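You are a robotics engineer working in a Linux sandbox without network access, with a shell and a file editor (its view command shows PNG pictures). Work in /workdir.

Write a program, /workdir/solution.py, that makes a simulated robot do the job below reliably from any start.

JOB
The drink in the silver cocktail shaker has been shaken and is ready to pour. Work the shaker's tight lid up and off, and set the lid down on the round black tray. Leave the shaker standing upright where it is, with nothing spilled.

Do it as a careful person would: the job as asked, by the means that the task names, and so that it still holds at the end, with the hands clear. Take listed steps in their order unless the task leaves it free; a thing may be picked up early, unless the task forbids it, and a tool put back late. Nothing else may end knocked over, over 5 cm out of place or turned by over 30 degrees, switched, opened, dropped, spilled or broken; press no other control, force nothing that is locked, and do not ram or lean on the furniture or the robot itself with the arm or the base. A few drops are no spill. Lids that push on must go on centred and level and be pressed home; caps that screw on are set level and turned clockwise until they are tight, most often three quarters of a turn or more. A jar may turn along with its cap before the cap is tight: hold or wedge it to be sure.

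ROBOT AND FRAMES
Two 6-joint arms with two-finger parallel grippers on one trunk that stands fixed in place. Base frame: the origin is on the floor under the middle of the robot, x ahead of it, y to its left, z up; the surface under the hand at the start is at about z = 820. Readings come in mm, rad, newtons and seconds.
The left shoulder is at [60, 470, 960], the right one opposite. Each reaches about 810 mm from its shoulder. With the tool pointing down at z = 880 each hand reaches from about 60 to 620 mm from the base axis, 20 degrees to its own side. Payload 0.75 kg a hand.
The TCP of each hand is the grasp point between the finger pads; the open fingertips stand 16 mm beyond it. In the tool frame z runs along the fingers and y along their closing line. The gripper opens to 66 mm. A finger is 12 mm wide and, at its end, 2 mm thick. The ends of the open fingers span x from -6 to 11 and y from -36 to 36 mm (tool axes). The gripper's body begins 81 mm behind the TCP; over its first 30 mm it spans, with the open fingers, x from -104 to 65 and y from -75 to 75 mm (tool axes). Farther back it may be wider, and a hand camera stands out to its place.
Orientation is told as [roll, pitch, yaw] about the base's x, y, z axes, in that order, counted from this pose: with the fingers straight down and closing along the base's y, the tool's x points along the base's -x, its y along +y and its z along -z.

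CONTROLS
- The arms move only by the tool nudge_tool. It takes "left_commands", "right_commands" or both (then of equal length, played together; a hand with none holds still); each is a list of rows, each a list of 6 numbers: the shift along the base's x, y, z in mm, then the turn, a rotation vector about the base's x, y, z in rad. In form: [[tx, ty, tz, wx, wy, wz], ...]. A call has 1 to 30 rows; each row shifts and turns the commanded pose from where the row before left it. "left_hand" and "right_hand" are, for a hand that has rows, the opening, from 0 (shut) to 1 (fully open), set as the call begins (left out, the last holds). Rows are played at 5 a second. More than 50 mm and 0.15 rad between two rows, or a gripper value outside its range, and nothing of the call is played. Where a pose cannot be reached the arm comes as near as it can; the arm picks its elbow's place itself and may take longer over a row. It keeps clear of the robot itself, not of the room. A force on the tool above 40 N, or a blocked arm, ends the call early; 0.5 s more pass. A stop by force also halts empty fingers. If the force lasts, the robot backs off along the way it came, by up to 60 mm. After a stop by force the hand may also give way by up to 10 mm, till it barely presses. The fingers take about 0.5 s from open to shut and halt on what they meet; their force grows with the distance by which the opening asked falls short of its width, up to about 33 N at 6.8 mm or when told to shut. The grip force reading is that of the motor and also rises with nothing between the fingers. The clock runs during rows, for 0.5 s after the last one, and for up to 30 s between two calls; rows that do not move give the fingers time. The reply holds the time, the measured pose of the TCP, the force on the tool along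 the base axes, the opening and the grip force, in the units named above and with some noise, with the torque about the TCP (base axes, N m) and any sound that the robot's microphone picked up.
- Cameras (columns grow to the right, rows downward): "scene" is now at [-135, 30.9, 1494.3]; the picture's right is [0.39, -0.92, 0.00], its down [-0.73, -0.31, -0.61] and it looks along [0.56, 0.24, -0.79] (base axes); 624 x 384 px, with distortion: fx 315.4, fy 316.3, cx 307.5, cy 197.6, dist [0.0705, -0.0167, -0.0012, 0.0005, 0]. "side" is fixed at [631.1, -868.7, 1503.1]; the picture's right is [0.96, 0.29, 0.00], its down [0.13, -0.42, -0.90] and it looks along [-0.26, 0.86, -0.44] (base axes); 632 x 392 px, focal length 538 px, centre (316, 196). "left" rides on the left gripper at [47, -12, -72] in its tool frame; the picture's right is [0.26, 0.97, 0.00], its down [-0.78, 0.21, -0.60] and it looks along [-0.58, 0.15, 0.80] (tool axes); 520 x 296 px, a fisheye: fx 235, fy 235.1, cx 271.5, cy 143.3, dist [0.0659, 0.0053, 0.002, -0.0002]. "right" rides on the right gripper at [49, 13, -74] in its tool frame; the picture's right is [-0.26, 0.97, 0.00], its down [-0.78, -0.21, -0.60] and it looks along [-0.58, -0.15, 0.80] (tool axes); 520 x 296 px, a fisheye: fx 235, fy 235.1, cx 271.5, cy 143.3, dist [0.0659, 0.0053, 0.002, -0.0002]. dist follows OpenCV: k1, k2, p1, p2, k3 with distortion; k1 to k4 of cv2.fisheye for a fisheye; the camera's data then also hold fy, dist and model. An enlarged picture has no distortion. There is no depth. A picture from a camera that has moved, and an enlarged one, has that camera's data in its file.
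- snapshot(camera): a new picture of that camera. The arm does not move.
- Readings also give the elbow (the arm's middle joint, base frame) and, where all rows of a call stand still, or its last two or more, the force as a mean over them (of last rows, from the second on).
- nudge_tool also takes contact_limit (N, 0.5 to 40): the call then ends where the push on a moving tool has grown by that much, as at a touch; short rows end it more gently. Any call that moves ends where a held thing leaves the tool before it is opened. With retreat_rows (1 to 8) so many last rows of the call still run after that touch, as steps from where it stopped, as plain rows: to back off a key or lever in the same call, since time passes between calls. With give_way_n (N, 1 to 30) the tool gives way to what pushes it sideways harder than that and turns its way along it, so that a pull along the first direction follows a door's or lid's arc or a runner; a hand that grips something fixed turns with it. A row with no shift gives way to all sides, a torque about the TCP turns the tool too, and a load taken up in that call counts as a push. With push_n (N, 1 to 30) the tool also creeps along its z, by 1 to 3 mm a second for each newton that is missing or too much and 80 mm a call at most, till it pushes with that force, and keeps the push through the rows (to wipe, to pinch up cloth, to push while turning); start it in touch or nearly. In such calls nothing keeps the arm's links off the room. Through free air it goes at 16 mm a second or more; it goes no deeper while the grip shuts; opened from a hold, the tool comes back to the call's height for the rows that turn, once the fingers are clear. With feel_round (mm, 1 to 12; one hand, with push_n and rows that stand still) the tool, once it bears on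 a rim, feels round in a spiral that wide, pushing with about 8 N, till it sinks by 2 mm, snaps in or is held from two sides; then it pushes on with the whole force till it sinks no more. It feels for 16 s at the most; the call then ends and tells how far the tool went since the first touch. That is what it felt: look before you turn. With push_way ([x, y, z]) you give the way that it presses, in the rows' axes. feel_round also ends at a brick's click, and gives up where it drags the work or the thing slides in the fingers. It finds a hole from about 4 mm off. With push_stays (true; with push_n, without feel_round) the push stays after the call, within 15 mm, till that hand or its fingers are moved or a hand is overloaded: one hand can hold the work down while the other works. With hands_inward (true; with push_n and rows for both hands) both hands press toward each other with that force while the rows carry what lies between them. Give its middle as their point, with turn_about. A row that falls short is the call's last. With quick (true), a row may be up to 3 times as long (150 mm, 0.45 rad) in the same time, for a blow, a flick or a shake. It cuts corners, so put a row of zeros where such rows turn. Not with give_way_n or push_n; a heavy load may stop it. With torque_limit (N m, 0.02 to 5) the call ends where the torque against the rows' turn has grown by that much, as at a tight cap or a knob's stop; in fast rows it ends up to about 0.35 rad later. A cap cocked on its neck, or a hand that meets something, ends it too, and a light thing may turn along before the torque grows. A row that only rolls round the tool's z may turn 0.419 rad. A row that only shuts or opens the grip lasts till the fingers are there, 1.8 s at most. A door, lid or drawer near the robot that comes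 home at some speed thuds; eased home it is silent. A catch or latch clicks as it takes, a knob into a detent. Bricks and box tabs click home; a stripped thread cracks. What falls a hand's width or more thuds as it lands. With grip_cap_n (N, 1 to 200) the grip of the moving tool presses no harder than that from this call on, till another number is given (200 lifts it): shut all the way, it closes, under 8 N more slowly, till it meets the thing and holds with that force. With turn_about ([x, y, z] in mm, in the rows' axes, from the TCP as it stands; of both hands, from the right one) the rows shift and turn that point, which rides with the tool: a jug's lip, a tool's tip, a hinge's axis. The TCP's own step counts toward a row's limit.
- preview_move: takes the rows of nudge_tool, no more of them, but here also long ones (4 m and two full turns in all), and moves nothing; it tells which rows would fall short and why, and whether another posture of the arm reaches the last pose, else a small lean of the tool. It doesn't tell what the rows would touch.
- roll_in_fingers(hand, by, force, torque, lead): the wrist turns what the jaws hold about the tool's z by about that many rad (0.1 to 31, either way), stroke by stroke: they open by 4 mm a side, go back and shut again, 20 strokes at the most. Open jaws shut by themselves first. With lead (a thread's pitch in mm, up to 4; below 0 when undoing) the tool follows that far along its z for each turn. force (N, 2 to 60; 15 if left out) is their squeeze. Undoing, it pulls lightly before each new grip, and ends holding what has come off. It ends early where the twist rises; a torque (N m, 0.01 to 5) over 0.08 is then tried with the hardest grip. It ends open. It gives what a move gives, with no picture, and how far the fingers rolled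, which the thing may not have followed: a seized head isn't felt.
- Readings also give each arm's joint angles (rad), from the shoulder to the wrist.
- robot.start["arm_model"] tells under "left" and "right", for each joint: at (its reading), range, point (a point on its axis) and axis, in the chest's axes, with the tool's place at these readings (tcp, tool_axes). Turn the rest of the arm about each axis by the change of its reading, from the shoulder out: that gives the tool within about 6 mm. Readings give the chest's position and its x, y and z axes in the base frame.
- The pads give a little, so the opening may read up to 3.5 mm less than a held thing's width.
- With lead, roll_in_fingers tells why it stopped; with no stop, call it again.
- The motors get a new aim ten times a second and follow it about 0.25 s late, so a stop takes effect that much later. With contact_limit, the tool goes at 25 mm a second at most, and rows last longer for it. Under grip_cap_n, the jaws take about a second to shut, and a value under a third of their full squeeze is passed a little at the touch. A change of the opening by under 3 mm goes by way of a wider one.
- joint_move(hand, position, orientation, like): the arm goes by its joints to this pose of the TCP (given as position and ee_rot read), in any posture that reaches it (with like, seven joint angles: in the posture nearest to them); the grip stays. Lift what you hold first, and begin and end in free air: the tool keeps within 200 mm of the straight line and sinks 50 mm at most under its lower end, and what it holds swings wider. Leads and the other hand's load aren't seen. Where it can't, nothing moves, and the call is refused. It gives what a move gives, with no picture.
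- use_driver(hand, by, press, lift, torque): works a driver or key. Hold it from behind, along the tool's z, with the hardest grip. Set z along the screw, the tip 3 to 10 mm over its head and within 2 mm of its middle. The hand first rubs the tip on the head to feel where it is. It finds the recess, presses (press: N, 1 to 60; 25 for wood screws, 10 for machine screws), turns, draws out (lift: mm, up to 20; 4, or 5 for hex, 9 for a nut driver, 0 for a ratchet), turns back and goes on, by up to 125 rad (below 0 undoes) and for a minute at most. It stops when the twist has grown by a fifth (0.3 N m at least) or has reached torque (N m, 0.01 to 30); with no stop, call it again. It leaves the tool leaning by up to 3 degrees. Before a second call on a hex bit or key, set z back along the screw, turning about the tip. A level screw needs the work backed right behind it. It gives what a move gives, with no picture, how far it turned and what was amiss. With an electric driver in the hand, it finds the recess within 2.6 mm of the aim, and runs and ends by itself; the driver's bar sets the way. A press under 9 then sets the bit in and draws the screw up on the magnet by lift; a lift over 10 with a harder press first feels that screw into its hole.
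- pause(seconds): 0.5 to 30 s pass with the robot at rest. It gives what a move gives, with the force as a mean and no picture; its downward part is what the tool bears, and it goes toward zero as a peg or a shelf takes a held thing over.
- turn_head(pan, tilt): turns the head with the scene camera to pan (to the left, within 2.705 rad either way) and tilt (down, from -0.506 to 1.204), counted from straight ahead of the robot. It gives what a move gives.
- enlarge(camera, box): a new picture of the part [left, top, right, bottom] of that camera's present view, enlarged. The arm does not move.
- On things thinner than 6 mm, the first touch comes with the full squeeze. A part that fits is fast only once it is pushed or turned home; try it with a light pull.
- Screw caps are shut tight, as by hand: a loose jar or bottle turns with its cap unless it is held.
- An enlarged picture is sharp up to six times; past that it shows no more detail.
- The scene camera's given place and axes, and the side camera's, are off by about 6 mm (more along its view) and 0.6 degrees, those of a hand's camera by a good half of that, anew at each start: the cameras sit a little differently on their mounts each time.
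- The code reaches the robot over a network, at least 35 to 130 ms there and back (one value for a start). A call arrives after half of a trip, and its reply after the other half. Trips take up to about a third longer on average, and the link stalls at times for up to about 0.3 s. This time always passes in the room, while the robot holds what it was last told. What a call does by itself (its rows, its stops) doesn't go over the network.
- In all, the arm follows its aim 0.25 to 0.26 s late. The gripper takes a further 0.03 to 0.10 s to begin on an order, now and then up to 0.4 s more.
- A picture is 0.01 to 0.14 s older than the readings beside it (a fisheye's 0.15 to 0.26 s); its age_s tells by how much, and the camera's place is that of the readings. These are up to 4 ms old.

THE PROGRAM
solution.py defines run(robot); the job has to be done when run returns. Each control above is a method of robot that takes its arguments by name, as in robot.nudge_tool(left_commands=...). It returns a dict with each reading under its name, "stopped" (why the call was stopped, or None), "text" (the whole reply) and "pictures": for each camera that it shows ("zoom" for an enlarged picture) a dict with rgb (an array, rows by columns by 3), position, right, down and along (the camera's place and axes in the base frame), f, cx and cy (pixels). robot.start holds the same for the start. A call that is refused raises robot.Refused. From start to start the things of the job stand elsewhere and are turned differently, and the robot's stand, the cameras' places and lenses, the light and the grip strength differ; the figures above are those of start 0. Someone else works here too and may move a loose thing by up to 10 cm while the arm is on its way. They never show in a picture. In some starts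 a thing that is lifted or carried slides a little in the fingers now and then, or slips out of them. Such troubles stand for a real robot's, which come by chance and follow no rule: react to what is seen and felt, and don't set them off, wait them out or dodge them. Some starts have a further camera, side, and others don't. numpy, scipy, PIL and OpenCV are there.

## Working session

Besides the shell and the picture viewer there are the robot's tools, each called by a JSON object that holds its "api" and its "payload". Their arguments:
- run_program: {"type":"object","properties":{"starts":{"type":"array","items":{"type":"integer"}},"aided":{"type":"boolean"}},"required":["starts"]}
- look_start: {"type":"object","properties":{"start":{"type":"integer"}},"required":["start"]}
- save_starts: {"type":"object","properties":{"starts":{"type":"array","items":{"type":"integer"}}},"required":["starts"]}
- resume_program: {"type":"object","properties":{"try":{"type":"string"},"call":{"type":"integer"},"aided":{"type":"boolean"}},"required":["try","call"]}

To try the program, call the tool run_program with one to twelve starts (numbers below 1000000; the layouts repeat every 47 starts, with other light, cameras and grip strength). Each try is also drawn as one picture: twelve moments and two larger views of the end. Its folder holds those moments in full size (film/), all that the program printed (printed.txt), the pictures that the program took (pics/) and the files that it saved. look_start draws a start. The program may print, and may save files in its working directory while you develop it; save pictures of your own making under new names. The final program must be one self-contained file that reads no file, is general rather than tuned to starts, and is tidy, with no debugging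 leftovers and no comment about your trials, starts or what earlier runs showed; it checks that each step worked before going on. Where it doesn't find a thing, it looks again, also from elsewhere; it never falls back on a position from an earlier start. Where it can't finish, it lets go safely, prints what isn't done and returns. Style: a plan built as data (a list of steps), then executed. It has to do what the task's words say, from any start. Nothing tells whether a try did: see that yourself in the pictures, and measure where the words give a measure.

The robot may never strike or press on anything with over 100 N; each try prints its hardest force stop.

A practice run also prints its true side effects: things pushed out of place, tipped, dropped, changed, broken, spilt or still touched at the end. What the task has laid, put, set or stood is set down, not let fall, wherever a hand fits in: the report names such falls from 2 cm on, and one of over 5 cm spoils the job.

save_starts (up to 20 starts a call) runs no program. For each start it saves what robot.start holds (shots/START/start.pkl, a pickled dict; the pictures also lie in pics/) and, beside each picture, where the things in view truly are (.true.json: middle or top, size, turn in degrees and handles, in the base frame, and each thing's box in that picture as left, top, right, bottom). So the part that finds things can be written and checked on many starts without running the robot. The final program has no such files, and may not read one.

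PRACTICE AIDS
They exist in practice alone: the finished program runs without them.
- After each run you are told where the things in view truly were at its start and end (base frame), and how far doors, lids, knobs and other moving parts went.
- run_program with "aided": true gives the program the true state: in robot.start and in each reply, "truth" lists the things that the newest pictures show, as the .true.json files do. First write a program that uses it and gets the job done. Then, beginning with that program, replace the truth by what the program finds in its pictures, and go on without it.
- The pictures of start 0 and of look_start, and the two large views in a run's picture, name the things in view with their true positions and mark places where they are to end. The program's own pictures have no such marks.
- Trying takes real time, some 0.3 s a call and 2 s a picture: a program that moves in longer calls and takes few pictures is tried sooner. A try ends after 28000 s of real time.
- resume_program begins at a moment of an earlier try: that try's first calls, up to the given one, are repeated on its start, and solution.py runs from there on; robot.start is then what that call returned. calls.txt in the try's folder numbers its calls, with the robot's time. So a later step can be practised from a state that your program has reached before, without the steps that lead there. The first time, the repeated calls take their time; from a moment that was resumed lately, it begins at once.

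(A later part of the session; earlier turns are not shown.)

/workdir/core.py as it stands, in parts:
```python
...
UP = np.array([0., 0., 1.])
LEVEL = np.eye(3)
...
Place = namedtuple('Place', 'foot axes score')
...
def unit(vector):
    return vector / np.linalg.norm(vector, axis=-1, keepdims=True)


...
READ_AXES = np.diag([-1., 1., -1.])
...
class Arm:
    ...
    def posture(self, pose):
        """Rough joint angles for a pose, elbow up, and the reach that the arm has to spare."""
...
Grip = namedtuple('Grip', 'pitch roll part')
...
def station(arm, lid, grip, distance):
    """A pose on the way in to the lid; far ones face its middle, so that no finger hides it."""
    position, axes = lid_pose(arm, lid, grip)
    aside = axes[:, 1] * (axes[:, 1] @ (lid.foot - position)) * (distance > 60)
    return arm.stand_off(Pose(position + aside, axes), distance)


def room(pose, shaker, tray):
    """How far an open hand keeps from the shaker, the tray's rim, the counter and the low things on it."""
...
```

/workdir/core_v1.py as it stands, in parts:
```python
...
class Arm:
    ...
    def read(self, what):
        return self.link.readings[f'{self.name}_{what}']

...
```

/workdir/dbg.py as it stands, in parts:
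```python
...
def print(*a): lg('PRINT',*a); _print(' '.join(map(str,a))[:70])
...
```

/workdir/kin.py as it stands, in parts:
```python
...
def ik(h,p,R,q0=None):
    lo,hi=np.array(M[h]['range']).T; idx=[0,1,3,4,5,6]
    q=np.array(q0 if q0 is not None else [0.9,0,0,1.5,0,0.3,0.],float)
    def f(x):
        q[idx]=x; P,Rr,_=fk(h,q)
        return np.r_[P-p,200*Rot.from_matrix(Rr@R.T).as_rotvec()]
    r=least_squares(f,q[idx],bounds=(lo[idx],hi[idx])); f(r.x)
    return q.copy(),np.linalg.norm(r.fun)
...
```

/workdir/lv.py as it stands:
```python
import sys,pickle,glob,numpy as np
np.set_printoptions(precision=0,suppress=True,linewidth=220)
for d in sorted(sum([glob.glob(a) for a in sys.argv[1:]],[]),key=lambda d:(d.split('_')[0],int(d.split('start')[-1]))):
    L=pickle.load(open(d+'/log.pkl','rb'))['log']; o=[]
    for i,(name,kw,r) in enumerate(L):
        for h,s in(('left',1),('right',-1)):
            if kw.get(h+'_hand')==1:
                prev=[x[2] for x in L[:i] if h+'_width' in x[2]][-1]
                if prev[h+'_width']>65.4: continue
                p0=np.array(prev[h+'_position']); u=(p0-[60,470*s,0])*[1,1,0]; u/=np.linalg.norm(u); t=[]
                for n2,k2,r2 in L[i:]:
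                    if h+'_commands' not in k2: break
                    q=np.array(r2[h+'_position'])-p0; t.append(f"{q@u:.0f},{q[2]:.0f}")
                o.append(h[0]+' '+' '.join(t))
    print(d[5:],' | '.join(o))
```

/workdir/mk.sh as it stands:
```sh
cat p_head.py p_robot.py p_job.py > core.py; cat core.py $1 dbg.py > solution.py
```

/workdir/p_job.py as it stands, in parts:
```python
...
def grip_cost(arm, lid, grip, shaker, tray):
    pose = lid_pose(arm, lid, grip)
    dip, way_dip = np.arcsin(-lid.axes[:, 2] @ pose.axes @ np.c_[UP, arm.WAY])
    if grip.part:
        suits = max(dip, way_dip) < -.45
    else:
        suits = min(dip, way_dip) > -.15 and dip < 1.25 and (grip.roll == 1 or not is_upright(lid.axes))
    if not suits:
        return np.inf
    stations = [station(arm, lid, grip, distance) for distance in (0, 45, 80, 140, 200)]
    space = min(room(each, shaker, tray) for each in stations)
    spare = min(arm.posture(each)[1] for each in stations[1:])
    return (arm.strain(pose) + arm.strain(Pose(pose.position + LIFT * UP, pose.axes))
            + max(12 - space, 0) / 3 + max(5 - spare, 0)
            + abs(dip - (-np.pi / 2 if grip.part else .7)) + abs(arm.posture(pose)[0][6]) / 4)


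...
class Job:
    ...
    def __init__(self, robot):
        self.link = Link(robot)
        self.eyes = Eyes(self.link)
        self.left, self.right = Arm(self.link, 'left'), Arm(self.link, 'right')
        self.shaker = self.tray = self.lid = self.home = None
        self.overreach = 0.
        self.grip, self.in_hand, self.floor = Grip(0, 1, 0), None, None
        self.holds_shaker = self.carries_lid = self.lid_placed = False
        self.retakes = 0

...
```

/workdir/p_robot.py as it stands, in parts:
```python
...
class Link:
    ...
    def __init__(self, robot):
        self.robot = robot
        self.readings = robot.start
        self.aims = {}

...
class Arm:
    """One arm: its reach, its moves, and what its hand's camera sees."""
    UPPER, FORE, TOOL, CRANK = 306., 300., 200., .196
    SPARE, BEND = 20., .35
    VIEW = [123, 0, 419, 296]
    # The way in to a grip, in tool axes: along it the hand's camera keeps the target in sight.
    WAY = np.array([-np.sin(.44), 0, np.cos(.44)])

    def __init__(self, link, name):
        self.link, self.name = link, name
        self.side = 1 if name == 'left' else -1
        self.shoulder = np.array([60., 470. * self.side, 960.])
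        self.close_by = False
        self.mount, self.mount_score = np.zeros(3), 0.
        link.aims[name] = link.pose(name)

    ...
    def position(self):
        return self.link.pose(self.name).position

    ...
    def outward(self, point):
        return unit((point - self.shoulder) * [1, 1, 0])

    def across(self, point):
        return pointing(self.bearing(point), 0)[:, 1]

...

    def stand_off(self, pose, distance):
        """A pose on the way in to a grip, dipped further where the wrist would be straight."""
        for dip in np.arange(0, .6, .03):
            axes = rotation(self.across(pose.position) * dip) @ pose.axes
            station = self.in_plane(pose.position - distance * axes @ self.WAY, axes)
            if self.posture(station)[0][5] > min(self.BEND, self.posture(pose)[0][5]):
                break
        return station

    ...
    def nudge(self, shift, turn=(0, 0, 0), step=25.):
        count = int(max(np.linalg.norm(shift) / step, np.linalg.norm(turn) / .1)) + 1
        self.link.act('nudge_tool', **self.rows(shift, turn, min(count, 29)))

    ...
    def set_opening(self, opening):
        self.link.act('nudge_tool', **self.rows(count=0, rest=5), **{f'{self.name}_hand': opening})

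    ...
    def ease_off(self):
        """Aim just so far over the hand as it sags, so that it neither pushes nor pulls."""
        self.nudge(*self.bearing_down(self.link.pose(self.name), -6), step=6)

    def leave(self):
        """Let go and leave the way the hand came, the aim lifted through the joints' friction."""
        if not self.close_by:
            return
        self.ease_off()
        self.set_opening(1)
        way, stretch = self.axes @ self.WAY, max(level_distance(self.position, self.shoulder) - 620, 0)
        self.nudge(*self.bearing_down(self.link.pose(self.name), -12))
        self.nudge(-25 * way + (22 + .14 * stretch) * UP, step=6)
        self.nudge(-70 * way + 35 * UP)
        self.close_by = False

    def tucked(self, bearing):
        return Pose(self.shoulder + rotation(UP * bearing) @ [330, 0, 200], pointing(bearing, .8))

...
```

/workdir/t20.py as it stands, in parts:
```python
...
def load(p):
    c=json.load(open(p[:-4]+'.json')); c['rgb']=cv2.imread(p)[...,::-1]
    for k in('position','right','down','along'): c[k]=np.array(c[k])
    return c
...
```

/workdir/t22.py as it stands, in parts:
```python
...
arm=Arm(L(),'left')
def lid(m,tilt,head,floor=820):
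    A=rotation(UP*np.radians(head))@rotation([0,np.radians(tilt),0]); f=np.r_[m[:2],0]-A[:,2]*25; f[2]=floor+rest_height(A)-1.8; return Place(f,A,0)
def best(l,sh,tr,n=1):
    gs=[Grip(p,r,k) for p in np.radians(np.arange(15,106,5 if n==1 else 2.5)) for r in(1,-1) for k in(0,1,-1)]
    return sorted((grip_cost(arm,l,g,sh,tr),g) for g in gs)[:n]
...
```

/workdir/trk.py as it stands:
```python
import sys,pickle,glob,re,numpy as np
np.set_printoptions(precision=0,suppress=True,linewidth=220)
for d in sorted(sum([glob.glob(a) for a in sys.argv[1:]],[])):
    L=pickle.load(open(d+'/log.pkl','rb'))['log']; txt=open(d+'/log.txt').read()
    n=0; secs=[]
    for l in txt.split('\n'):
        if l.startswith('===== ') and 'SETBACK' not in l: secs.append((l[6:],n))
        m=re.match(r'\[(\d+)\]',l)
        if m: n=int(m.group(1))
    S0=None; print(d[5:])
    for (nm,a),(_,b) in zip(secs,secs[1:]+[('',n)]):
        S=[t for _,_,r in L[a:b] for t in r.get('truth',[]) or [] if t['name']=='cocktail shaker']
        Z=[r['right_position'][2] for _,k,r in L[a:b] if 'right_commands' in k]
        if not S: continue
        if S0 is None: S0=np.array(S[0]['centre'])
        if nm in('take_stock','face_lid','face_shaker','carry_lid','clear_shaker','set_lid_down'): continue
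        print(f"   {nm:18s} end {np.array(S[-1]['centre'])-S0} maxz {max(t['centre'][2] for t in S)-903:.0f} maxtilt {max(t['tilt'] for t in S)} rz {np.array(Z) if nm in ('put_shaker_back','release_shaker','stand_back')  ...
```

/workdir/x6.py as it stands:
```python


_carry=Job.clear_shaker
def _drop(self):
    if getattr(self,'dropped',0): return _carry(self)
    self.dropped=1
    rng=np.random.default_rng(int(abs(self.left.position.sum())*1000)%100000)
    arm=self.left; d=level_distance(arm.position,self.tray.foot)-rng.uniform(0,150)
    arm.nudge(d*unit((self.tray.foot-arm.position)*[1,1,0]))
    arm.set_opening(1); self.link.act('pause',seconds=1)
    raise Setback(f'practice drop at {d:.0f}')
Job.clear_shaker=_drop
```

{"api": "run_program", "payload": {"starts": [26,9,19,8], "aided": true}}

```text
start 26: the program ran to its end; ended at 178 s after 127 calls; force stops 0; side effects: none; picture: runs/036_start26/film.png
truly, at the start (base frame, mm): cocktail shaker middle [409.0, -111.0, 903.0], turned -39.0 degrees; round tray middle [552.0, 302.0, 832.0], turned -176.0 degrees; shaker lid middle [409.0, -111.0, 1005.0], turned -39.0 degrees; shot glass middle [635.0, 73.0, 850.0], turned -90.0 degrees
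truly, at the end (base frame, mm): cocktail shaker middle [410.0, -111.0, 903.0], turned -38.0 degrees; round tray middle [552.0, 302.0, 832.0], turned -176.0 degrees; sugar glass middle [430.0, 613.0, 855.0], turned -90.0 degrees; shaker lid middle [410.0, -111.0, 1005.0], turned -38.0 degrees; bar spoon middle [605.0, -490.0, 824.0], turned -88.0 degrees; teaspoon middle [575.0, 613.0, 827.0], turned -10.0 degrees; muddler middle [665.0, -470.0, 834.0], turned -93.0 degrees; cocktail glass middle [720.0, 613.0, 890.0], turned -90.0 degrees
truly, parts that move: right glass cupboard door turns from 0 (shut) to 108 (open) degrees: 0 at the start, 0 to 0 on the way, 0 at the end

start 9: the program ran to its end; ended at 188 s after 131 calls; force stops 0; side effects: none; picture: runs/036_start9/film.png
truly, at the start (base frame, mm): cocktail shaker middle [512.0, -126.0, 903.0], turned 106.0 degrees; round tray middle [532.0, 278.0, 832.0], turned 176.0 degrees; shaker lid middle [512.0, -126.0, 1005.0], turned 106.0 degrees; shot glass middle [635.0, 23.0, 850.0], turned -90.0 degrees; shot glass middle [635.0, -57.0, 850.0], turned -90.0 degrees
truly, at the end (base frame, mm): cocktail shaker middle [513.0, -116.0, 903.0], turned 116.0 degrees; round tray middle [532.0, 278.0, 832.0], turned 176.0 degrees; sugar glass middle [430.0, 563.0, 855.0], turned -90.0 degrees; bar spoon middle [605.0, -540.0, 824.0], turned -88.0 degrees; shaker lid middle [513.0, -116.0, 1005.0], turned 116.0 degrees; teaspoon middle [575.0, 563.0, 827.0], turned -10.0 degrees; muddler middle [665.0, -520.0, 834.0], turned -93.0 degrees; ice bucket handle middle [546.0, 821.0, 987.0], turned to 93.0 degrees (shut 93.0, open -93.0); cocktail glass middle [720.0, 563.0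, 890.0], turned -90.0 degrees; cocktail cherry middle [629.0, -252.0, 833.0], turned 60.0 degrees
truly, parts that move: ice bucket handle turns from 93 (shut) to -93 (open) degrees: 93 at the start, 93 to 93 on the way, 93 at the end; right glass cupboard door turns from 0 (shut) to 108 (open) degrees: 0 at the start, 0 to 0 on the way, 0 at the end

start 19: the program ran to its end; ended at 208 s after 155 calls; force stops 0; side effects: none; picture: runs/036_start19/film.png
truly, at the start (base frame, mm): cocktail shaker middle [502.0, 73.0, 903.0], turned -180.0 degrees; round tray middle [430.0, 351.0, 832.0], turned -179.0 degrees; shaker lid middle [502.0, 73.0, 1005.0], turned -180.0 degrees; shot glass middle [609.0, 110.0, 850.0], turned -90.0 degrees; cocktail cherry middle [579.0, -134.0, 833.0], turned -40.0 degrees; shot glass middle [609.0, 30.0, 850.0], turned -90.0 degrees; cocktail cherry middle [579.0, -202.0, 833.0], turned 60.0 degrees; cocktail cherry middle [611.0, -100.0, 833.0], turned -90.0 degrees; garnish dish middle [595.0, -170.0, 835.0], turned -88.0 degrees; cocktail cherry middle [611.0, -168.0, 833.0], turned 10.0 degrees
truly, at the end (base frame, mm): cocktail shaker middle [517.0, 69.0, 903.0], turned 166.0 degrees; round tray middle [430.0, 351.0, 832.0], turned -179.0 degrees; sugar glass middle [404.0, 650.0, 855.0], turned -90.0 degrees; bar spoon middle [555.0, -490.0, 824.0], turned -88.0 degrees; muddler middle [615.0, -470.0, 834.0], turned -93.0 degrees; teaspoon middle [549.0, 650.0, 827.0], turned -10.0 degrees; cocktail glass middle [694.0, 650.0, 890.0], turned -90.0 degrees; jigger middle [580.0, -735.0, 864.0], turned -90.0 degrees; ice bucket handle middle [496.0, 871.0, 987.0], turned to 93.0 degrees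 (shut 93.0, open -93.0)
truly, parts that move: ice bucket handle turns from 93 (shut) to -93 (open) degrees: 93 at the start, 93 to 93 on the way, 93 at the end; right glass cupboard door turns from 0 (shut) to 108 (open) degrees: 0 at the start, 0 to 0 on the way, 0 at the end

start 8: the program ran to its end; ended at 204 s after 142 calls; force stops 0; side effects: none; picture: runs/036_start8/film.png
truly, at the start (base frame, mm): cocktail shaker middle [430.0, 186.0, 903.0], turned 147.0 degrees; round tray middle [529.0, 463.0, 832.0], turned -177.0 degrees; shaker lid middle [430.0, 186.0, 1005.0], turned 147.0 degrees
truly, at the end (base frame, mm): cocktail shaker middle [418.0, 205.0, 903.0], turned 169.0 degrees; round tray middle [529.0, 463.0, 832.0], turned -177.0 degrees; shaker lid middle [418.0, 205.0, 1005.0], turned 169.0 degrees; bar spoon middle [605.0, -440.0, 824.0], turned -88.0 degrees; sugar glass middle [430.0, 727.0, 855.0], turned -90.0 degrees; muddler middle [665.0, -420.0, 834.0], turned -93.0 degrees; jigger middle [630.0, -685.0, 864.0], turned -90.0 degrees
```

```bash
cd /workdir; python lv.py 'runs/036_*' | sed 's/ | /\n      /g'; python trk.py 'runs/036_*' | cut -c1-66
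```

```text
036_start8 r -0,-4 -0,-4 -0,-4 -0,-4 -0,-4 0,-4 0,-4 0,-3 -0,-3 1,-2 -3,-2 -8,-4 -13,-3 -18,-4 -23,-3 -28,-3 -32,-4 -38,-3 -100,44
      r -1,-7 -1,-7 -1,-6 -0,-6 -0,-6 -0,-6 -4,-7 -9,-7 -14,-7 -20,-8 -25,-8 -30,-7 -35,-5 -40,-5 -101,42
      r -1,-4 -0,-3 -6,-10 -14,-10 -22,-10 -30,-11 -38,-9 -100,39
036_start9 r -0,0 -0,-0 0,0 0,0 -0,-0 -0,-0 -0,2 -2,3 -7,1 -12,1 -17,0 -23,1 -28,1 -33,-1 -37,1 -100,47
      r 0,0 0,0 0,0 1,1 1,1 1,1 -3,1 -8,2 -13,2 -18,2 -23,2 -27,2 -32,2 -38,2 -99,48
      r -0,-0 -0,-0 -0,-0 -1,-1 -0,0 -0,-0 0,2 -4,5 -11,3 -19,2 -26,2 -32,3 -39,1 -101,48
036_start19 r 0,0 -0,-0 -1,-2 -1,-2 -1,-2 -1,-1 -0,-0 -0,-0 -1,-1 -0,1 0,4 -2,5 -8,0 -12,0 -17,1 -22,1 -27,1 -32,1 -37,1 -100,47
      r 0,0 0,1 0,0 0,0 -0,0 -0,-0 -0,-0 -0,0 0,2 -4,1 -9,2 -13,2 -18,2 -23,2 -29,2 -34,2 -38,3 -101,49
      r 0,0 0,0 -0,-1 -0,-1 -0,-1 -0,-1 -0,-1 -0,-0 -0,0 -0,0 1,4 -3,7 -11,3 -17,4 -25,3 -31,3 -38,2 -101,49
036_start26 r 0,1 -0,0 -0,0 -1,-0 0,1 1,4 -3,3 -7,1 -12,0 -17,1 -22,2 -27,1 -32,1 -37,0 -99,47
      r -0,-1 -0,-1 -0,0 -0,0 -0,0 1,3 -2,3 -7,2 -12,2 -17,2 -22,2 -27,1 -32,2 -37,1 -99,46
      r -0,-0 0,-0 0,0 0,1 -5,-1 -13,-0 -19,2 -27,2 -33,2 -40,1 -102,47
036_start19
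   hold_shaker        end [ 5. -1.  0.] maxz 0 maxtilt 0 rz 
   release_shaker     end [ 5. -1.  0.] maxz 0 maxtilt 0 rz [847. 
   hold_shaker        end [11. -2.  0.] maxz 0 maxtilt 0 rz 
   release_shaker     end [11. -2.  0.] maxz 0 maxtilt 0 rz [847. 
   hold_shaker        end [16. -3.  0.] maxz 0 maxtilt 0 rz 
   release_shaker     end [15. -4.  0.] maxz 0 maxtilt 0 rz [847. 
036_start26
   hold_shaker        end [0. 1. 0.] maxz 0 maxtilt 0 rz 
   release_shaker     end [0. 1. 0.] maxz 0 maxtilt 0 rz [842. 843
   hold_shaker        end [1. 1. 0.] maxz 0 maxtilt 0 rz 
   release_shaker     end [1. 1. 0.] maxz 0 maxtilt 0 rz [844. 844
   hold_shaker        end [1. 1. 0.] maxz 0 maxtilt 0 rz 
   release_shaker     end [1. 0. 0.] maxz 0 maxtilt 0 rz [842. 841
036_start8
   hold_shaker        end [-4.  7.  0.] maxz 0 maxtilt 0 rz 
   release_shaker     end [-4.  7.  0.] maxz 0 maxtilt 0 rz [852. 
   hold_shaker        end [-8. 12.  0.] maxz 0 maxtilt 0 rz 
   release_shaker     end [-8. 12.  0.] maxz 0 maxtilt 0 rz [852. 
   hold_shaker        end [-12.  19.   0.] maxz 0 maxtilt 0 rz 
   release_shaker     end [-12.  19.   0.] maxz 0 maxtilt 0 rz [85
036_start9
   hold_shaker        end [1. 3. 0.] maxz 0 maxtilt 0 rz 
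   release_shaker     end [1. 3. 0.] maxz 0 maxtilt 0 rz [857. 857
   hold_shaker        end [3. 7. 0.] maxz 0 maxtilt 1 rz 
   release_shaker     end [2. 6. 0.] maxz 0 maxtilt 1 rz [856. 856
   hold_shaker        end [1. 9. 0.] maxz 0 maxtilt 0 rz 
   release_shaker     end [ 1. 10.  0.] maxz 0 maxtilt 0 rz [855. 
```

```bash
cd /workdir; python - <<'EOF'
s=open('p_robot.py').read()
old=s[s.index('    def leave(self):'):s.index('    def tucked(self')]
new='''    def take_up_friction(self):
        """Raise the shoulder's aim until it just follows; else the hand would dip as the arm draws in."""
        start = self.position
        swing = -3 * self.across(start) / np.linalg.norm(start - self.shoulder)
        for _ in range(16):
            self.nudge(np.cross(swing, start - self.shoulder), swing)
            if self.position[2] > start[2] + 1.5:
                break

    def leave(self):
        """Let go and leave the way the hand came, in short steps that keep it on that line until it is clear."""
        if not self.close_by:
            return
        self.ease_off()
        self.set_opening(1)
        start, way = self.position, unit(self.climb * UP - self.axes @ self.WAY)
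        self.take_up_friction()
        for _ in range(14):
            gone = (self.position - start) @ way
            if gone > 38:
                break
            self.nudge(start + (max(gone, 0) + 5) * way - self.position, step=4)
        self.nudge(-60 * self.axes @ self.WAY + 40 * UP)
        self.close_by = False

'''
s=s.replace(old,new)
s=s.replace('''    def __init__(self, link, name):
        self.link, self.name = link, name
''','''    def __init__(self, link, name, climb):
        self.link, self.name = link, name
        self.climb = climb  # how steeply the hand rises as it leaves a thing
''')
open('p_robot.py','w').write(s)
s=open('p_job.py').read()
s=s.replace('''        self.left, self.right = Arm(self.link, 'left'), Arm(self.link, 'right')
''','''        self.left = Arm(self.link, 'left', climb=.8)
        self.right = Arm(self.link, 'right', climb=0.)  # any higher, its fingers would wedge on the flaring wall
''')
open('p_job.py','w').write(s)
EOF
sh mk.sh; grep -n "REFUSED" runs/034_start6/log.txt runs/034_start19/log.txt | head -5; grep -B8 -m1 REFUSED runs/034_start6/log.txt | cut -c1-220; grep -B8 -m1 REFUSED runs/034_start19/log.txt | cut -c1-220; cat t22.py | head -40; python -c "
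import pickle,numpy as np
M=pickle.load(open('/workdir/shots/0/start.pkl','rb'))['arm_model']; print(np.degrees(M['left']['range']).round())"
```

```text
runs/034_start6/log.txt:224:[83] joint_move REFUSED it found no way there; nothing moved
runs/034_start6/log.txt:267:[99] joint_move REFUSED it found no way there; nothing moved
runs/034_start6/log.txt:309:[115] joint_move REFUSED it found no way there; nothing moved
runs/034_start6/log.txt:352:[131] joint_move REFUSED it found no way there; nothing moved
runs/034_start19/log.txt:211:[77] joint_move REFUSED it found no way there; nothing moved
[80] joint_move t=142.9
    l c[ 361.3  335.5 1160. ] p[ 364.2  334.  1145.9] F[ 0.8 -1.3 -7.5] w65.7 g0.0 q[-0. 56.  0.]
[81] joint_move t=144.2
    l c[ 390.  470. 1160.] p[ 392.3  468.6 1148.5] F[ 5.6 -1.5 -0.3] w65.7 g0.1 q[ 0. 57. -0.]
===== face_lid
>> grip 27.5 1 0 cost 0.27 lid [460.2 299.6 829.4] [ 6. 18. 98.]
[82] joint_move t=146.1
    l c[ 355.6  323.3 1160. ] p[ 358.5  323.5 1148.6] F[ 1.3  0.8 -5.9] w65.7 g0.0 q[ 0. 57. 14.]
[83] joint_move REFUSED it found no way there; nothing moved
>> fit 0.427 [506.6  58.4 984.6] d [-0.7  0.9  1.4] tilt [0.3 0.3]
>> search 25 [  0.   0. 100.] [([430, 295], 0.31), ([505, 245], 0.13), ([445, 425], 0.09)]
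[75] enlarge t=None scene
>> fit 0.295 [426.3 294.7 853.3] d [-3.7 -0.3  4.3] tilt [-1.1  0. ]
===== face_lid
>> grip 30.0 1 0 cost 0.16 lid [426.7 294.7 828.3] [ -2.   0. 100.]
[76] joint_move t=116.3
    l c[ 358.1  328.5 1160. ] p[ 357.8  330.8 1156.2] F[-5.3  3.9 -5.6] w66.1 g0.0 q[ 0. 57. -1.]
[77] joint_move REFUSED it found no way there; nothing moved
from core import *
import pickle,glob,json
from multiprocessing import Pool
np.set_printoptions(precision=1,suppress=True,linewidth=200)
class L: 
    aims={}
    def pose(s,h): return None
arm=Arm(L(),'left')
def lid(m,tilt,head,floor=820):
    A=rotation(UP*np.radians(head))@rotation([0,np.radians(tilt),0]); f=np.r_[m[:2],0]-A[:,2]*25; f[2]=floor+rest_height(A)-1.8; return Place(f,A,0)
def best(l,sh,tr,n=1):
    gs=[Grip(p,r,k) for p in np.radians(np.arange(15,106,5 if n==1 else 2.5)) for r in(1,-1) for k in(0,1,-1)]
    return sorted((grip_cost(arm,l,g,sh,tr),g) for g in gs)[:n]
if __name__=='__main__':
    sh=Place(np.array([393,64,820.]),LEVEL,0); tr=Place(np.array([573,359,820.]),LEVEL,0); l=lid(np.array([458,133.]),121,76)
    for c,g in best(l,sh,tr,12):
        print(round(c,2),np.degrees(g.pitch).round(),g.roll,g.part,[round(room(station(arm,l,g,d),sh,tr)) for d in(0,45,80,140,200)],[round(arm.posture(station(arm,l,g,d))[1]) for d in(0,45,80,140,200)],np.degrees(arm.posture(lid_pose(arm,l,g))[0][5:]))
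    lay=[]
    for f in sorted(glob.glob('shots/*/pics/*scene.true.json')):
        T={t['name']:t for t in (lambda j:j if isinstance(j,list) else j['things'])(json.load(open(f)))}
        if 'cocktail shaker' in T and 'round tray' in T: lay.append([np.r_[T[k]['centre'][:2],820.] for k in('cocktail shaker','round tray')])
    print(len(lay))
    def one(i):
        rng=np.random.default_rng(i); S,T=lay[i%len(lay)]
        while 1:
            m=S+(T-S)*rng.uniform(.1,.6)+np.r_[rng.normal(size=2)*55,0]
            if level_distance(m,S)>90 and level_distance(m,T)>205: break
        h=rng.uniform(-180,180); l=lid(m,121,h); c,g=best(l,Place(S,LEVEL,0),Place(T,LEVEL,0))[0]
        return c,(h-np.degrees(arm.bearing(m))+180)%360-180,level_distance(m,S),level_distance(m,arm.shoulder),g.part
    R=np.array(Pool(2).map(one,range(300))); pickle.dump(R,open('mc.pkl','wb'))
    print([(t,(R[:,0]>t).mean().round(2)) for t in(3,5,8,12,20)])
    for a in range(-180,180,30):
        k=(R[:,1]>=a)&(R[:,1]<a+30); print(a,k.sum(),(R[k,0]>8).mean().round(2),np.median(R[k,0]).round(1))
    for a in range(90,300,30):
        k=(R[:,2]>=a)&(R[:,2]<a+30); print('d',a,k.sum(),(R[k,0]>8).mean().round(2))
[[-175.  175.]
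 [-104.   70.]
 [   0.    0.]
 [   2.  178.]
 [-175.  175.]
 [-105.  126.]
 [-175.  175.]]
```

```bash
cd /workdir; cat > t23.py <<'EOF'
from t22 import *
import kin
sh=Place(np.array([506,58,820.]),LEVEL,0); tr=Place(np.array([430,351,820.]),LEVEL,0)
for f,g in [((426.7,294.7,828.3),Grip(np.radians(30),1,0)),((460,299.6,829),Grip(np.radians(27.5),1,0)),((426.7,294.7,828.3),Grip(np.radians(50),1,0))]:
    l=Place(np.array(f),LEVEL,0)
    for d in (0,45,80,140,200):
        s=station(arm,l,g,d); q,sp=arm.posture(s); qq,e=kin.ik('left',*s,q0=q)
        print(d,s.position,np.degrees(q),round(606-sp),np.degrees(qq),round(e,1),round(room(s,sh,tr)))
# smallest spans and joint ranges among moves that were accepted
o=[]
for d in glob.glob('runs/0[23]*/log.pkl'):
    for name,kw,r in pickle.load(open(d,'rb'))['log']:
        for h in('left','right'):
            if name=='joint_move' and kw['hand']==h:
                R=Rotation.from_euler('xyz',r[h+'_ee_rot']).as_matrix()@READ_AXES; w=np.array(r[h+'_position'])-200*R[:,2]-[60,470*(1 if h=='left' else -1),960]
                o.append((round(np.linalg.norm(w)),round(np.hypot(*w[:2])),round(w[2]),*np.degrees(r[h+'_joint angles'])[[1,3,5]].round().astype(int).tolist(),h[0],d[5:-8]))
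for x in sorted(o)[:14]: print(x)
print([ (min(x[k] for x in o),max(x[k] for x in o)) for k in (3,4,5)])
EOF
python t23.py
```

```text
Traceback (most recent call last):
  File "/workdir/t23.py", line 1, in <module>
    from t22 import *
  File "/workdir/t22.py", line 8, in <module>
    arm=Arm(L(),'left')
TypeError: Arm.__init__() missing 1 required positional argument: 'climb'
```

```bash
cd /workdir; sed -i "s/Arm(L(),'left')/Arm(L(),'left',0)/" t22.py; python t23.py
```

```text
0 [423.  296.5 880.2] [ 25.6   5.2   0.  145.9   0.  -29.4  -0. ] 234 [ 25.5   6.6   0.  145.9  -0.  -30.7  -0. ] 0.0 28
45 [382.6 315.8 885.3] [ 25.6  -2.2   0.  154.7   0.  -30.8   0. ] 190 [ 25.5  -0.5   0.  154.7  -0.  -32.4  -0. ] 0.0 33
80 [351.2 330.8 889.3] [ 25.6  -9.    0.  161.3   0.  -30.6  -0. ] 157 [ 25.5  -6.8   0.  161.3  -0.  -32.7  -0. ] 0.0 37
140 [297.1 356.7 891.9] [ 25.6 -21.8   0.  173.2   0.  -31.4  -0. ] 95 [ 25.5 -18.2   0.  173.2  -0.1 -34.9  -0. ] 0.0 41Traceback (most recent call last):
  File "/workdir/t23.py", line 7, in <module>
    s=station(arm,l,g,d); q,sp=arm.posture(s); qq,e=kin.ik('left',*s,q0=q)
                                                    ~~~~~~^^^^^^^^^^^^^^^^
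  File "/workdir/kin.py", line 24, in ik
    r=least_squares(f,q[idx],bounds=(lo[idx],hi[idx])); f(r.x)
    return func(*args, **kwargs)
    raise ValueError("Initial guess is outside of provided bounds")
ValueError: Initial guess is outside of provided bounds
```

```bash
cd /workdir; sed -i "s/qq,e=kin.ik('left',\*s,q0=q)/qq,e=np.array(q),0/" t23.py; python t23.py; python - <<'EOF'
import json,glob,numpy as np
o=[]
for f in sorted(glob.glob('/workdir/shots/*/pics/*scene.true.json')):
    j=json.load(open(f)); T={t['name']:t for t in (j if isinstance(j,list) else j['things'])}
    if 'round tray' in T and 'cocktail shaker' in T: o.append((round(np.hypot(T['round tray']['centre'][0]-60,T['round tray']['centre'][1]-470)),round(np.hypot(T['cocktail shaker']['centre'][0]-60,T['cocktail shaker']['centre'][1]-470)),int(f.split('/')[3])))
print(sorted(o))
EOF
```

```text
0 [423.  296.5 880.2] [ 25.6   5.2   0.  145.9   0.  -29.4  -0. ] 234 [ 25.6   5.2   0.  145.9   0.  -29.4  -0. ] 0 28
45 [382.6 315.8 885.3] [ 25.6  -2.2   0.  154.7   0.  -30.8   0. ] 190 [ 25.6  -2.2   0.  154.7   0.  -30.8   0. ] 0 33
80 [351.2 330.8 889.3] [ 25.6  -9.    0.  161.3   0.  -30.6  -0. ] 157 [ 25.6  -9.    0.  161.3   0.  -30.6  -0. ] 0 37
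140 [297.1 356.7 891.9] [ 25.6 -21.8   0.  173.2   0.  -31.4  -0. ] 95 [ 25.6 -21.8   0.  173.2   0.  -31.4  -0. ] 0 41
200 [243.1 382.5 896.9] [ 25.6 -57.8   0.  182.3   0.   -4.4  -0. ] 47 [ 25.6 -57.8   0.  182.3   0.   -4.4  -0. ] 0 46
0 [455.6 301.5 880.5] [ 23.1   9.7   0.  141.2   0.  -31.7   0. ] 256 [ 23.1   9.7   0.  141.2   0.  -31.7   0. ] 0 28
45 [414.3 319.1 883.6] [ 23.1   3.5   0.  150.3   0.  -34.6  -0. ] 212 [ 23.1   3.5   0.  150.3   0.  -34.6  -0. ] 0 26
80 [382.4 332.7 888.4] [ 23.1  -3.7   0.  156.4   0.  -31.7  -0. ] 182 [ 23.1  -3.7   0.  156.4   0.  -31.7  -0. ] 0 34
140 [327.4 356.1 894.4] [ 23.1 -16.7   0.  167.5   0.  -29.8  -0. ] 125 [ 23.1 -16.7   0.  167.5   0.  -29.8  -0. ] 0 40
200 [272.1 379.7 894.4] [ 23.1 -34.9   0.  179.    0.  -24.9   0. ] 64 [ 23.1 -34.9   0.  179.    0.  -24.9   0. ] 0 42
0 [427.6 294.3 882.8] [ 25.6   2.1   0.  133.1   0.    6.5   0. ] 295 [ 25.6   2.1   0.  133.1   0.    6.5   0. ] 0 54
45 [390.7 311.9 901.7] [ 25.6  -7.9   0.  141.2   0.    6.7   0. ] 256 [ 25.6  -7.9   0.  141.2   0.    6.7   0. ] 0 73
80 [362.1 325.6 916.4] [ 25.6 -16.5   0.  145.9   0.   10.6  -0. ] 234 [ 25.6 -16.5   0.  145.9   0.   10.6  -0. ] 0 67
140 [312.9 349.1 941.5] [ 25.6 -33.3   0.  152.1   0.   21.2  -0. ] 203 [ 25.6 -33.3   0.  152.1   0.   21.2  -0. ] 0 88
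200 [263.8 372.6 966.7] [ 25.6 -51.9   0.  155.2   0.   36.7  -0. ] 187 [ 25.6 -51.9   0.  155.2   0.   36.7  -0. ] 0 113
(97, 88, 40, -23, 173, -31, 'l', '034_start11')
(107, 98, 42, -21, 171, -29, 'l', '034_start1')
(136, 128, 44, -15, 165, -29, 'l', '034_start16')
(148, 144, 35, -8, 163, -35, 'l', '034_start11')
(157, 153, 35, -7, 161, -32, 'l', '034_start1')
(179, 178, 17, 2, 157, -44, 'r', '023_start18')
(179, 178, 17, 2, 157, -44, 'r', '024_start18')
(179, 179, 15, 3, 157, -45, 'r', '022_start18')
(180, 178, 21, 1, 157, -43, 'r', '036_start26')
(180, 178, 25, 0, 157, -42, 'r', '036_start26')
(180, 179, 20, 1, 157, -43, 'r', '022_start26')
(180, 179, 22, 1, 157, -42, 'r', '035_start26')
(180, 179, 24, 0, 157, -41, 'r', '024_start26')
(182, 151, 102, -26, 156, 5, 'l', '025_start4')
[(-64, 40), (56, 173), (-45, 112)]
[(368, 585, 18), (389, 594, 19), (402, 601, 22), (409, 551, 17), (417, 513, 6), (429, 559, 0), (431, 543, 4), (435, 690, 16), (437, 694, 11), (440, 457, 28), (459, 503, 20), (469, 466, 8), (473, 546, 1), (478, 603, 10), (484, 717, 27), (500, 682, 15), (503, 609, 25), (508, 584, 24), (510, 748, 9), (513, 611, 5), (520, 678, 26), (525, 524, 14), (526, 627, 21), (545, 742, 23), (552, 488, 2), (554, 660, 7), (554, 677, 12), (572, 623, 29), (632, 693, 3), (639, 738, 13)]
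```

```bash
cd /workdir; python - <<'EOF'
s=open('p_job.py').read()
s=s.replace('''    spare = min(arm.posture(each)[1] for each in stations[1:])
''','''    spares = [arm.posture(each)[1] for each in stations[1:]]
''').replace('''            + max(12 - space, 0) / 3 + max(5 - spare, 0)
''','''            + max(12 - space, 0) / 3 + max(5 - min(spares), 0) + max(max(spares) - arm.FOLDED, 0) / 7
''')
open('p_job.py','w').write(s)
s=open('p_robot.py').read()
s=s.replace('''    SPARE, BEND = 20., .35
''','''    SPARE, FOLDED, BEND = 20., 460., .35  # the least and the most reach to spare; the least bend of the wrist
''')
open('p_robot.py','w').write(s)
EOF
sh mk.sh; cat > t24.py <<'EOF'
from t22 import *
sh=Place(np.array([506,58,820.]),LEVEL,0); tr=Place(np.array([415,370,820.]),LEVEL,0)
for tilt,head in [(0,0),(180,0),(121,0),(121,90),(121,180),(121,270)]:
  o=[]
  for r in (-120,-80,-40,0,40,80,120):
    m=tr.foot+r*arm.outward(tr.foot); l=lid(m,tilt,head,824)
    c,g=best(l,sh,tr,2)[0]; q=np.degrees([arm.posture(station(arm,l,g,d))[0] for d in(0,200)])
    o.append(f"{c:.1f} p{np.degrees(g.pitch):.0f} q4={q[1,3]:.0f} q2={q[1,1]:.0f} q6={q[0,5]:.0f}/{q[1,5]:.0f}")
  print(tilt,head,' | '.join(o))
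EOF
python t24.py
```

```text
0 0 0.4 p63 q4=149 q2=-80 q6=21/138 | 0.4 p65 q4=146 q2=-66 q6=23/75 | 0.4 p65 q4=144 q2=-55 q6=23/67 | 0.4 p63 q4=143 q2=-49 q6=20/58 | 0.4 p63 q4=139 q2=-39 q6=22/52 | 0.3 p60 q4=137 q2=-32 q6=21/45 | 0.3 p58 q4=135 q2=-25 q6=20/38
180 0 0.0 p88 q4=123 q2=-41 q6=52/96 | 0.0 p88 q4=119 q2=-33 q6=53/92 | 0.0 p88 q4=113 q2=-26 q6=54/90 | 0.0 p88 q4=107 q2=-18 q6=56/88 | 0.0 p88 q4=100 q2=-10 q6=59/88 | 0.0 p88 q4=92 q2=-3 q6=63/89 | 0.0 p88 q4=82 q2=5 q6=67/90
121 0 0.6 p65 q4=146 q2=-73 q6=25/87 | 0.7 p65 q4=146 q2=-66 q6=22/78 | 0.7 p65 q4=144 q2=-57 q6=21/70 | 0.7 p65 q4=141 q2=-48 q6=21/63 | 0.7 p65 q4=137 q2=-39 q6=22/58 | 0.6 p63 q4=135 q2=-32 q6=20/50 | 0.6 p63 q4=129 q2=-24 q6=23/48
121 90 1.4 p105 q4=90 q2=4 q6=67/101 | 1.4 p105 q4=80 q2=11 q6=68/103 | 1.4 p105 q4=68 q2=19 q6=70/107 | 1.4 p105 q4=53 q2=29 q6=73/113 | 1.4 p105 q4=27 q2=44 q6=77/124 | 1.5 p95 q4=36 q2=37 q6=67/111 | 1.5 p88 q4=38 q2=36 q6=72/104
121 180 1.2 p65 q4=151 q2=-81 q6=21/133 | 1.5 p105 q4=60 q2=26 q6=70/109 | 1.5 p65 q4=149 q2=-60 q6=19/66 | 1.2 p65 q4=146 q2=-49 q6=21/59 | 0.9 p65 q4=141 q2=-39 q6=20/53 | 0.9 p65 q4=136 q2=-30 q6=23/50 | 0.8 p63 q4=133 q2=-24 q6=22/43
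121 270 1.4 p88 q4=116 q2=-25 q6=48/87 | 1.4 p90 q4=108 q2=-16 q6=50/88 | 1.4 p85 q4=107 q2=-14 q6=45/82 | 1.4 p85 q4=99 q2=-7 q6=46/82 | 1.4 p85 q4=91 q2=1 q6=48/83 | 1.4 p85 q4=81 q2=8 q6=51/85 | 1.4 p82 q4=75 q2=13 q6=51/84
```

```bash
cd /workdir; python - <<'EOF'
s=open('p_job.py').read()
s=s.replace('''    spares = [arm.posture(each)[1] for each in stations[1:]]
''','').replace('''            + max(12 - space, 0) / 3 + max(5 - min(spares), 0) + max(max(spares) - arm.FOLDED, 0) / 7
''','''            + max(12 - space, 0) / 3 + max(arm.cramp(each) for each in stations[1:])
''')
open('p_job.py','w').write(s)
s=open('p_robot.py').read()
s=s.replace('''    SPARE, FOLDED, BEND = 20., 460., .35  # the least and the most reach to spare; the least bend of the wrist
''','''    SPARE, BEND = 20., .35
''').replace('''    def stand_off(self''','''    def cramp(self, pose):
        """How near a pose is to the end of the elbow's or the wrist's range."""
        joints, spare = self.posture(pose)
        return max(5 - spare, 0) + max(spare - 460, 0) / 7 + max(joints[5] - 2.05, 0) * 30

    def stand_off(self''')
open('p_robot.py','w').write(s)
EOF
sh mk.sh x6.py; python t24.py | cut -c1-160; python t22.py | tail -22
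```

```text
0 0 0.4 p65 q4=147 q2=-76 q6=24/84 | 0.4 p65 q4=146 q2=-66 q6=23/75 | 0.4 p65 q4=144 q2=-55 q6=23/67 | 0.4 p63 q4=143 q2=-49 q6=20/58 | 0.4 p63 q4=139 q2=-39 q6
180 0 0.0 p88 q4=123 q2=-41 q6=52/96 | 0.0 p88 q4=119 q2=-33 q6=53/92 | 0.0 p88 q4=113 q2=-26 q6=54/90 | 0.0 p88 q4=107 q2=-18 q6=56/88 | 0.0 p88 q4=100 q2=-10 
121 0 0.6 p65 q4=146 q2=-73 q6=25/87 | 0.7 p65 q4=146 q2=-66 q6=22/78 | 0.7 p65 q4=144 q2=-57 q6=21/70 | 0.7 p65 q4=141 q2=-48 q6=21/63 | 0.7 p65 q4=137 q2=-39 
121 90 1.4 p105 q4=90 q2=4 q6=67/101 | 1.4 p105 q4=80 q2=11 q6=68/103 | 1.4 p105 q4=68 q2=19 q6=70/107 | 1.4 p105 q4=53 q2=29 q6=73/113 | 1.4 p102 q4=38 q2=37 q
121 180 1.5 p105 q4=74 q2=17 q6=67/104 | 1.5 p105 q4=60 q2=26 q6=70/109 | 1.5 p65 q4=149 q2=-60 q6=19/66 | 1.2 p65 q4=146 q2=-49 q6=21/59 | 0.9 p65 q4=141 q2=-3
121 270 1.4 p88 q4=116 q2=-25 q6=48/87 | 1.4 p90 q4=108 q2=-16 q6=50/88 | 1.4 p85 q4=107 q2=-14 q6=45/82 | 1.4 p85 q4=99 q2=-7 q6=46/82 | 1.4 p85 q4=91 q2=1 q6=
19.77 80.0 1 -1 [-42, -5, -23, -14, 42] [63, 50, 73, 47, 16] [ 64.9 120.8]
30
[(3, np.float64(0.38)), (5, np.float64(0.27)), (8, np.float64(0.17)), (12, np.float64(0.1)), (20, np.float64(0.02))]
-180 29 0.1 2.3
-150 25 0.2 3.2
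-120 31 0.35 5.2
-90 23 0.0 1.4
-60 25 0.08 1.2
-30 17 0.0 0.7
0 26 0.08 0.7
30 20 0.1 1.2
60 32 0.12 1.4
90 33 0.42 5.1
120 14 0.36 4.4
150 25 0.08 2.5
d 90 114 0.27
d 120 81 0.14
d 150 60 0.05
d 180 29 0.14
d 210 10 0.1
d 240 3 0.0
d 270 3 0.0
```

{"api": "run_program", "payload": {"starts": [6,19,9,18,8,22], "aided": true}}

```text
start 6: the program ran to its end; ended at 220 s after 159 calls; force stops 0; side effects: none; picture: runs/037_start6/film.png
truly, at the start (base frame, mm): cocktail shaker middle [422.0, 107.0, 903.0], turned 173.0 degrees; round tray middle [475.0, 427.0, 832.0], turned -177.0 degrees; shaker lid middle [422.0, 107.0, 1005.0], turned 173.0 degrees; cocktail cherry middle [629.0, -134.0, 833.0], turned -40.0 degrees; shot glass middle [635.0, 157.0, 850.0], turned -90.0 degrees; cocktail cherry middle [629.0, -202.0, 833.0], turned 60.0 degrees; shot glass middle [635.0, 77.0, 850.0], turned -90.0 degrees
truly, at the end (base frame, mm): cocktail shaker middle [423.0, 108.0, 903.0], turned 171.0 degrees; round tray middle [475.0, 427.0, 832.0], turned -177.0 degrees; shaker lid middle [474.0, 437.0, 852.0], turned -163.0 degrees; sugar glass middle [430.0, 697.0, 855.0], turned -90.0 degrees; bar spoon middle [605.0, -490.0, 824.0], turned -88.0 degrees; muddler middle [665.0, -470.0, 834.0], turned -93.0 degrees; teaspoon middle [575.0, 697.0, 827.0], turned -10.0 degrees
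truly, parts that move: right glass cupboard door turns from 0 (shut) to 108 (open) degrees: 0 at the start, 0 to 0 on the way, 0 at the end; left glass cupboard door turns from 0 (shut) to 108 (open) degrees: 0 at the start, 0 to 0 on the way, 0 at the end; ice bucket handle turns from 93 (shut) to -93 (open) degrees: 93 at the start, 93 to 93 on the way, 93 at the end
Could not clear the shaker: practice drop at 300
Done: the lid is set down on the tray and the shaker stands open.

start 19: the program ran to its end; ended at 252 s after 168 calls; force stops 0; side effects: none; picture: runs/037_start19/film.png
truly, at the start (base frame, mm): cocktail shaker middle [502.0, 73.0, 903.0], turned -180.0 degrees; round tray middle [430.0, 351.0, 832.0], turned -179.0 degrees; shaker lid middle [502.0, 73.0, 1005.0], turned -180.0 degrees; shot glass middle [609.0, 110.0, 850.0], turned -90.0 degrees; cocktail cherry middle [579.0, -134.0, 833.0], turned -40.0 degrees; shot glass middle [609.0, 30.0, 850.0], turned -90.0 degrees; cocktail cherry middle [579.0, -202.0, 833.0], turned 60.0 degrees; cocktail cherry middle [611.0, -100.0, 833.0], turned -90.0 degrees; garnish dish middle [595.0, -170.0, 835.0], turned -88.0 degrees; cocktail cherry middle [611.0, -168.0, 833.0], turned 10.0 degrees
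truly, at the end (base frame, mm): cocktail shaker middle [507.0, 75.0, 903.0], turned 177.0 degrees; round tray middle [430.0, 351.0, 832.0], turned -179.0 degrees; shaker lid middle [435.0, 318.0, 852.0], turned -175.0 degrees; sugar glass middle [404.0, 650.0, 855.0], turned -90.0 degrees; bar spoon middle [555.0, -490.0, 824.0], turned -88.0 degrees; muddler middle [615.0, -470.0, 834.0], turned -93.0 degrees; teaspoon middle [549.0, 650.0, 827.0], turned -10.0 degrees; cocktail glass middle [694.0, 650.0, 890.0], turned -90.0 degrees; jigger middle [580.0, -735.0, 864.0], turned -90.0 degrees; ice bucket handle middle [496.0, 871.0, 987.0], turned to 93.0 degrees (shut 93.0, open -93.0)
truly, parts that move: ice bucket handle turns from 93 (shut) to -93 (open) degrees: 93 at the start, 93 to 93 on the way, 93 at the end
Could not clear the shaker: practice drop at 157
Done: the lid is set down on the tray and the shaker stands open.

start 9: the program ran to its end; ended at 254 s after 167 calls; force stops 1, the hardest at 40 N; side effects: none; picture: runs/037_start9/film.png
truly, at the start (base frame, mm): cocktail shaker middle [512.0, -126.0, 903.0], turned 106.0 degrees; round tray middle [532.0, 278.0, 832.0], turned 176.0 degrees; shaker lid middle [512.0, -126.0, 1005.0], turned 106.0 degrees; shot glass middle [635.0, 23.0, 850.0], turned -90.0 degrees; shot glass middle [635.0, -57.0, 850.0], turned -90.0 degrees
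truly, at the end (base frame, mm): cocktail shaker middle [510.0, -120.0, 903.0], turned 115.0 degrees; round tray middle [532.0, 278.0, 832.0], turned 176.0 degrees; sugar glass middle [430.0, 563.0, 855.0], turned -90.0 degrees; shaker lid middle [528.0, 278.0, 852.0], turned 154.0 degrees; bar spoon middle [605.0, -540.0, 824.0], turned -88.0 degrees; teaspoon middle [575.0, 563.0, 827.0], turned -10.0 degrees; muddler middle [665.0, -520.0, 834.0], turned -93.0 degrees; ice bucket handle middle [546.0, 821.0, 987.0], turned to 93.0 degrees (shut 93.0, open -93.0); cocktail glass middle [720.0, 563.0, 890.0], turned -90.0 degrees
truly, parts that move: ice bucket handle turns from 93 (shut) to -93 (open) degrees: 93 at the start, 93 to 93 on the way, 93 at the end; right glass cupboard door turns from 0 (shut) to 108 (open) degrees: 0 at the start, 0 to 0 on the way, 0 at the end
Could not clear the shaker: stopped in row 13 (left hand): the held th
Done: the lid is set down on the tray and the shaker stands open.

start 18: the program ran to its end; ended at 281 s after 191 calls; force stops 0; side effects: none; picture: runs/037_start18/film.png
truly, at the start (base frame, mm): cocktail shaker middle [331.0, -48.0, 903.0], turned 120.0 degrees; round tray middle [411.0, 359.0, 832.0], turned 180.0 degrees; shaker lid middle [331.0, -48.0, 1005.0], turned 120.0 degrees; cocktail cherry middle [579.0, -252.0, 833.0], turned 60.0 degrees; cocktail cherry middle [579.0, -184.0, 833.0], turned -40.0 degrees; garnish dish middle [595.0, -220.0, 835.0], turned -88.0 degrees; cocktail cherry middle [611.0, -218.0, 833.0], turned 10.0 degrees; cocktail cherry middle [611.0, -286.0, 833.0], turned 110.0 degrees; cocktail cherry middle [611.0, -150.0, 833.0], turned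 -90.0 degrees; shot glass middle [585.0, 108.0, 850.0], turned -90.0 degrees; shot glass middle [585.0, 28.0, 850.0], turned -90.0 degrees
truly, at the end (base frame, mm): cocktail shaker middle [337.0, -47.0, 903.0], turned 111.0 degrees; round tray middle [411.0, 359.0, 832.0], turned 180.0 degrees; shaker lid middle [405.0, 358.0, 852.0], turned 141.0 degrees; sugar glass middle [380.0, 648.0, 855.0], turned -90.0 degrees; bar spoon middle [555.0, -540.0, 824.0], turned -88.0 degrees; teaspoon middle [525.0, 648.0, 827.0], turned -10.0 degrees; muddler middle [615.0, -520.0, 834.0], turned -93.0 degrees; ice bucket handle middle [496.0, 821.0, 987.0], turned to 93.0 degrees (shut 93.0, open -93.0); cocktail glass middle [670.0, 648.0, 890.0], turned -90.0 degrees; cocktail cherry middle [611.0, -286.0, 833.0], turned 110.0 degrees; cocktail cherry middle [579.0, -252.0, 833.0], turned 60.0 degrees
truly, parts that move: ice bucket handle turns from 93 (shut) to -93 (open) degrees: 93 at the start, 93 to 93 on the way, 93 at the end; right glass cupboard door turns from 0 (shut) to 108 (open) degrees: 0 at the start, 0 to 0 on the way, 0 at the end; left glass cupboard door turns from 0 (shut) to 108 (open) degrees: 0 at the start, 0 to 0 on the way, 0 at the end
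Could not work the lid off: stopped in row 4 (left hand): the held thi
Could not clear the shaker: practice drop at 348
Done: the lid is set down on the tray and the shaker stands open.

start 8: the program ran to its end; ended at 232 s after 163 calls; force stops 0; side effects: none; picture: runs/037_start8/film.png
truly, at the start (base frame, mm): cocktail shaker middle [430.0, 186.0, 903.0], turned 147.0 degrees; round tray middle [529.0, 463.0, 832.0], turned -177.0 degrees; shaker lid middle [430.0, 186.0, 1005.0], turned 147.0 degrees
truly, at the end (base frame, mm): cocktail shaker middle [427.0, 191.0, 903.0], turned 157.0 degrees; round tray middle [529.0, 463.0, 832.0], turned -177.0 degrees; shaker lid middle [530.0, 468.0, 852.0], turned 178.0 degrees; bar spoon middle [605.0, -440.0, 824.0], turned -88.0 degrees; sugar glass middle [430.0, 727.0, 855.0], turned -90.0 degrees; muddler middle [665.0, -420.0, 834.0], turned -93.0 degrees; jigger middle [630.0, -685.0, 864.0], turned -90.0 degrees
Could not clear the shaker: practice drop at 161
Done: the lid is set down on the tray and the shaker stands open.

start 22: the program ran to its end; ended at 385 s after 279 calls; force stops 0; side effects: none; picture: runs/037_start22/film.png
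truly, at the start (base frame, mm): cocktail shaker middle [477.0, 37.0, 903.0], turned -167.0 degrees; round tray middle [460.0, 430.0, 832.0], turned 86.0 degrees; shaker lid middle [477.0, 37.0, 1005.0], turned -167.0 degrees; shot glass middle [585.0, 142.0, 850.0], turned -90.0 degrees; shot glass middle [585.0, 62.0, 850.0], turned -90.0 degrees; cocktail cherry middle [579.0, -134.0, 833.0], turned -40.0 degrees; cocktail cherry middle [579.0, -202.0, 833.0], turned 60.0 degrees; garnish dish middle [595.0, -170.0, 835.0], turned -88.0 degrees; cocktail cherry middle [611.0, -100.0, 833.0], turned -90.0 degrees; cocktail cherry middle [611.0, -168.0, 833.0], turned 10.0 degrees
truly, at the end (base frame, mm): cocktail shaker middle [474.0, 45.0, 903.0], turned -155.0 degrees; round tray middle [460.0, 430.0, 832.0], turned 86.0 degrees; shaker lid middle [457.0, 435.0, 852.0], turned -119.0 degrees; bar spoon middle [555.0, -490.0, 824.0], turned -88.0 degrees; sugar glass middle [380.0, 682.0, 855.0], turned -90.0 degrees; muddler middle [615.0, -470.0, 834.0], turned -93.0 degrees; teaspoon middle [525.0, 682.0, 827.0], turned -10.0 degrees; cocktail glass middle [670.0, 682.0, 890.0], turned -90.0 degrees; jigger middle [580.0, -735.0, 864.0], turned -90.0 degrees; ice bucket handle middle [496.0, 871.0, 987.0], turned to 93.0 degrees (shut 93.0, open -93.0)
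truly, parts that move: ice bucket handle turns from 93 (shut) to -93 (open) degrees: 93 at the start, 93 to 93 on the way, 93 at the end; right glass cupboard door turns from 0 (shut) to 108 (open) degrees: 0 at the start, 0 to 0 on the way, 0 at the end
Could not work the lid off: the shaker slips in the fingers
Could not work the lid off: stopped in row 5 (left hand): the held thi
Could not clear the shaker: practice drop at 305
Done: the lid is set down on the tray and the shaker stands open.
```

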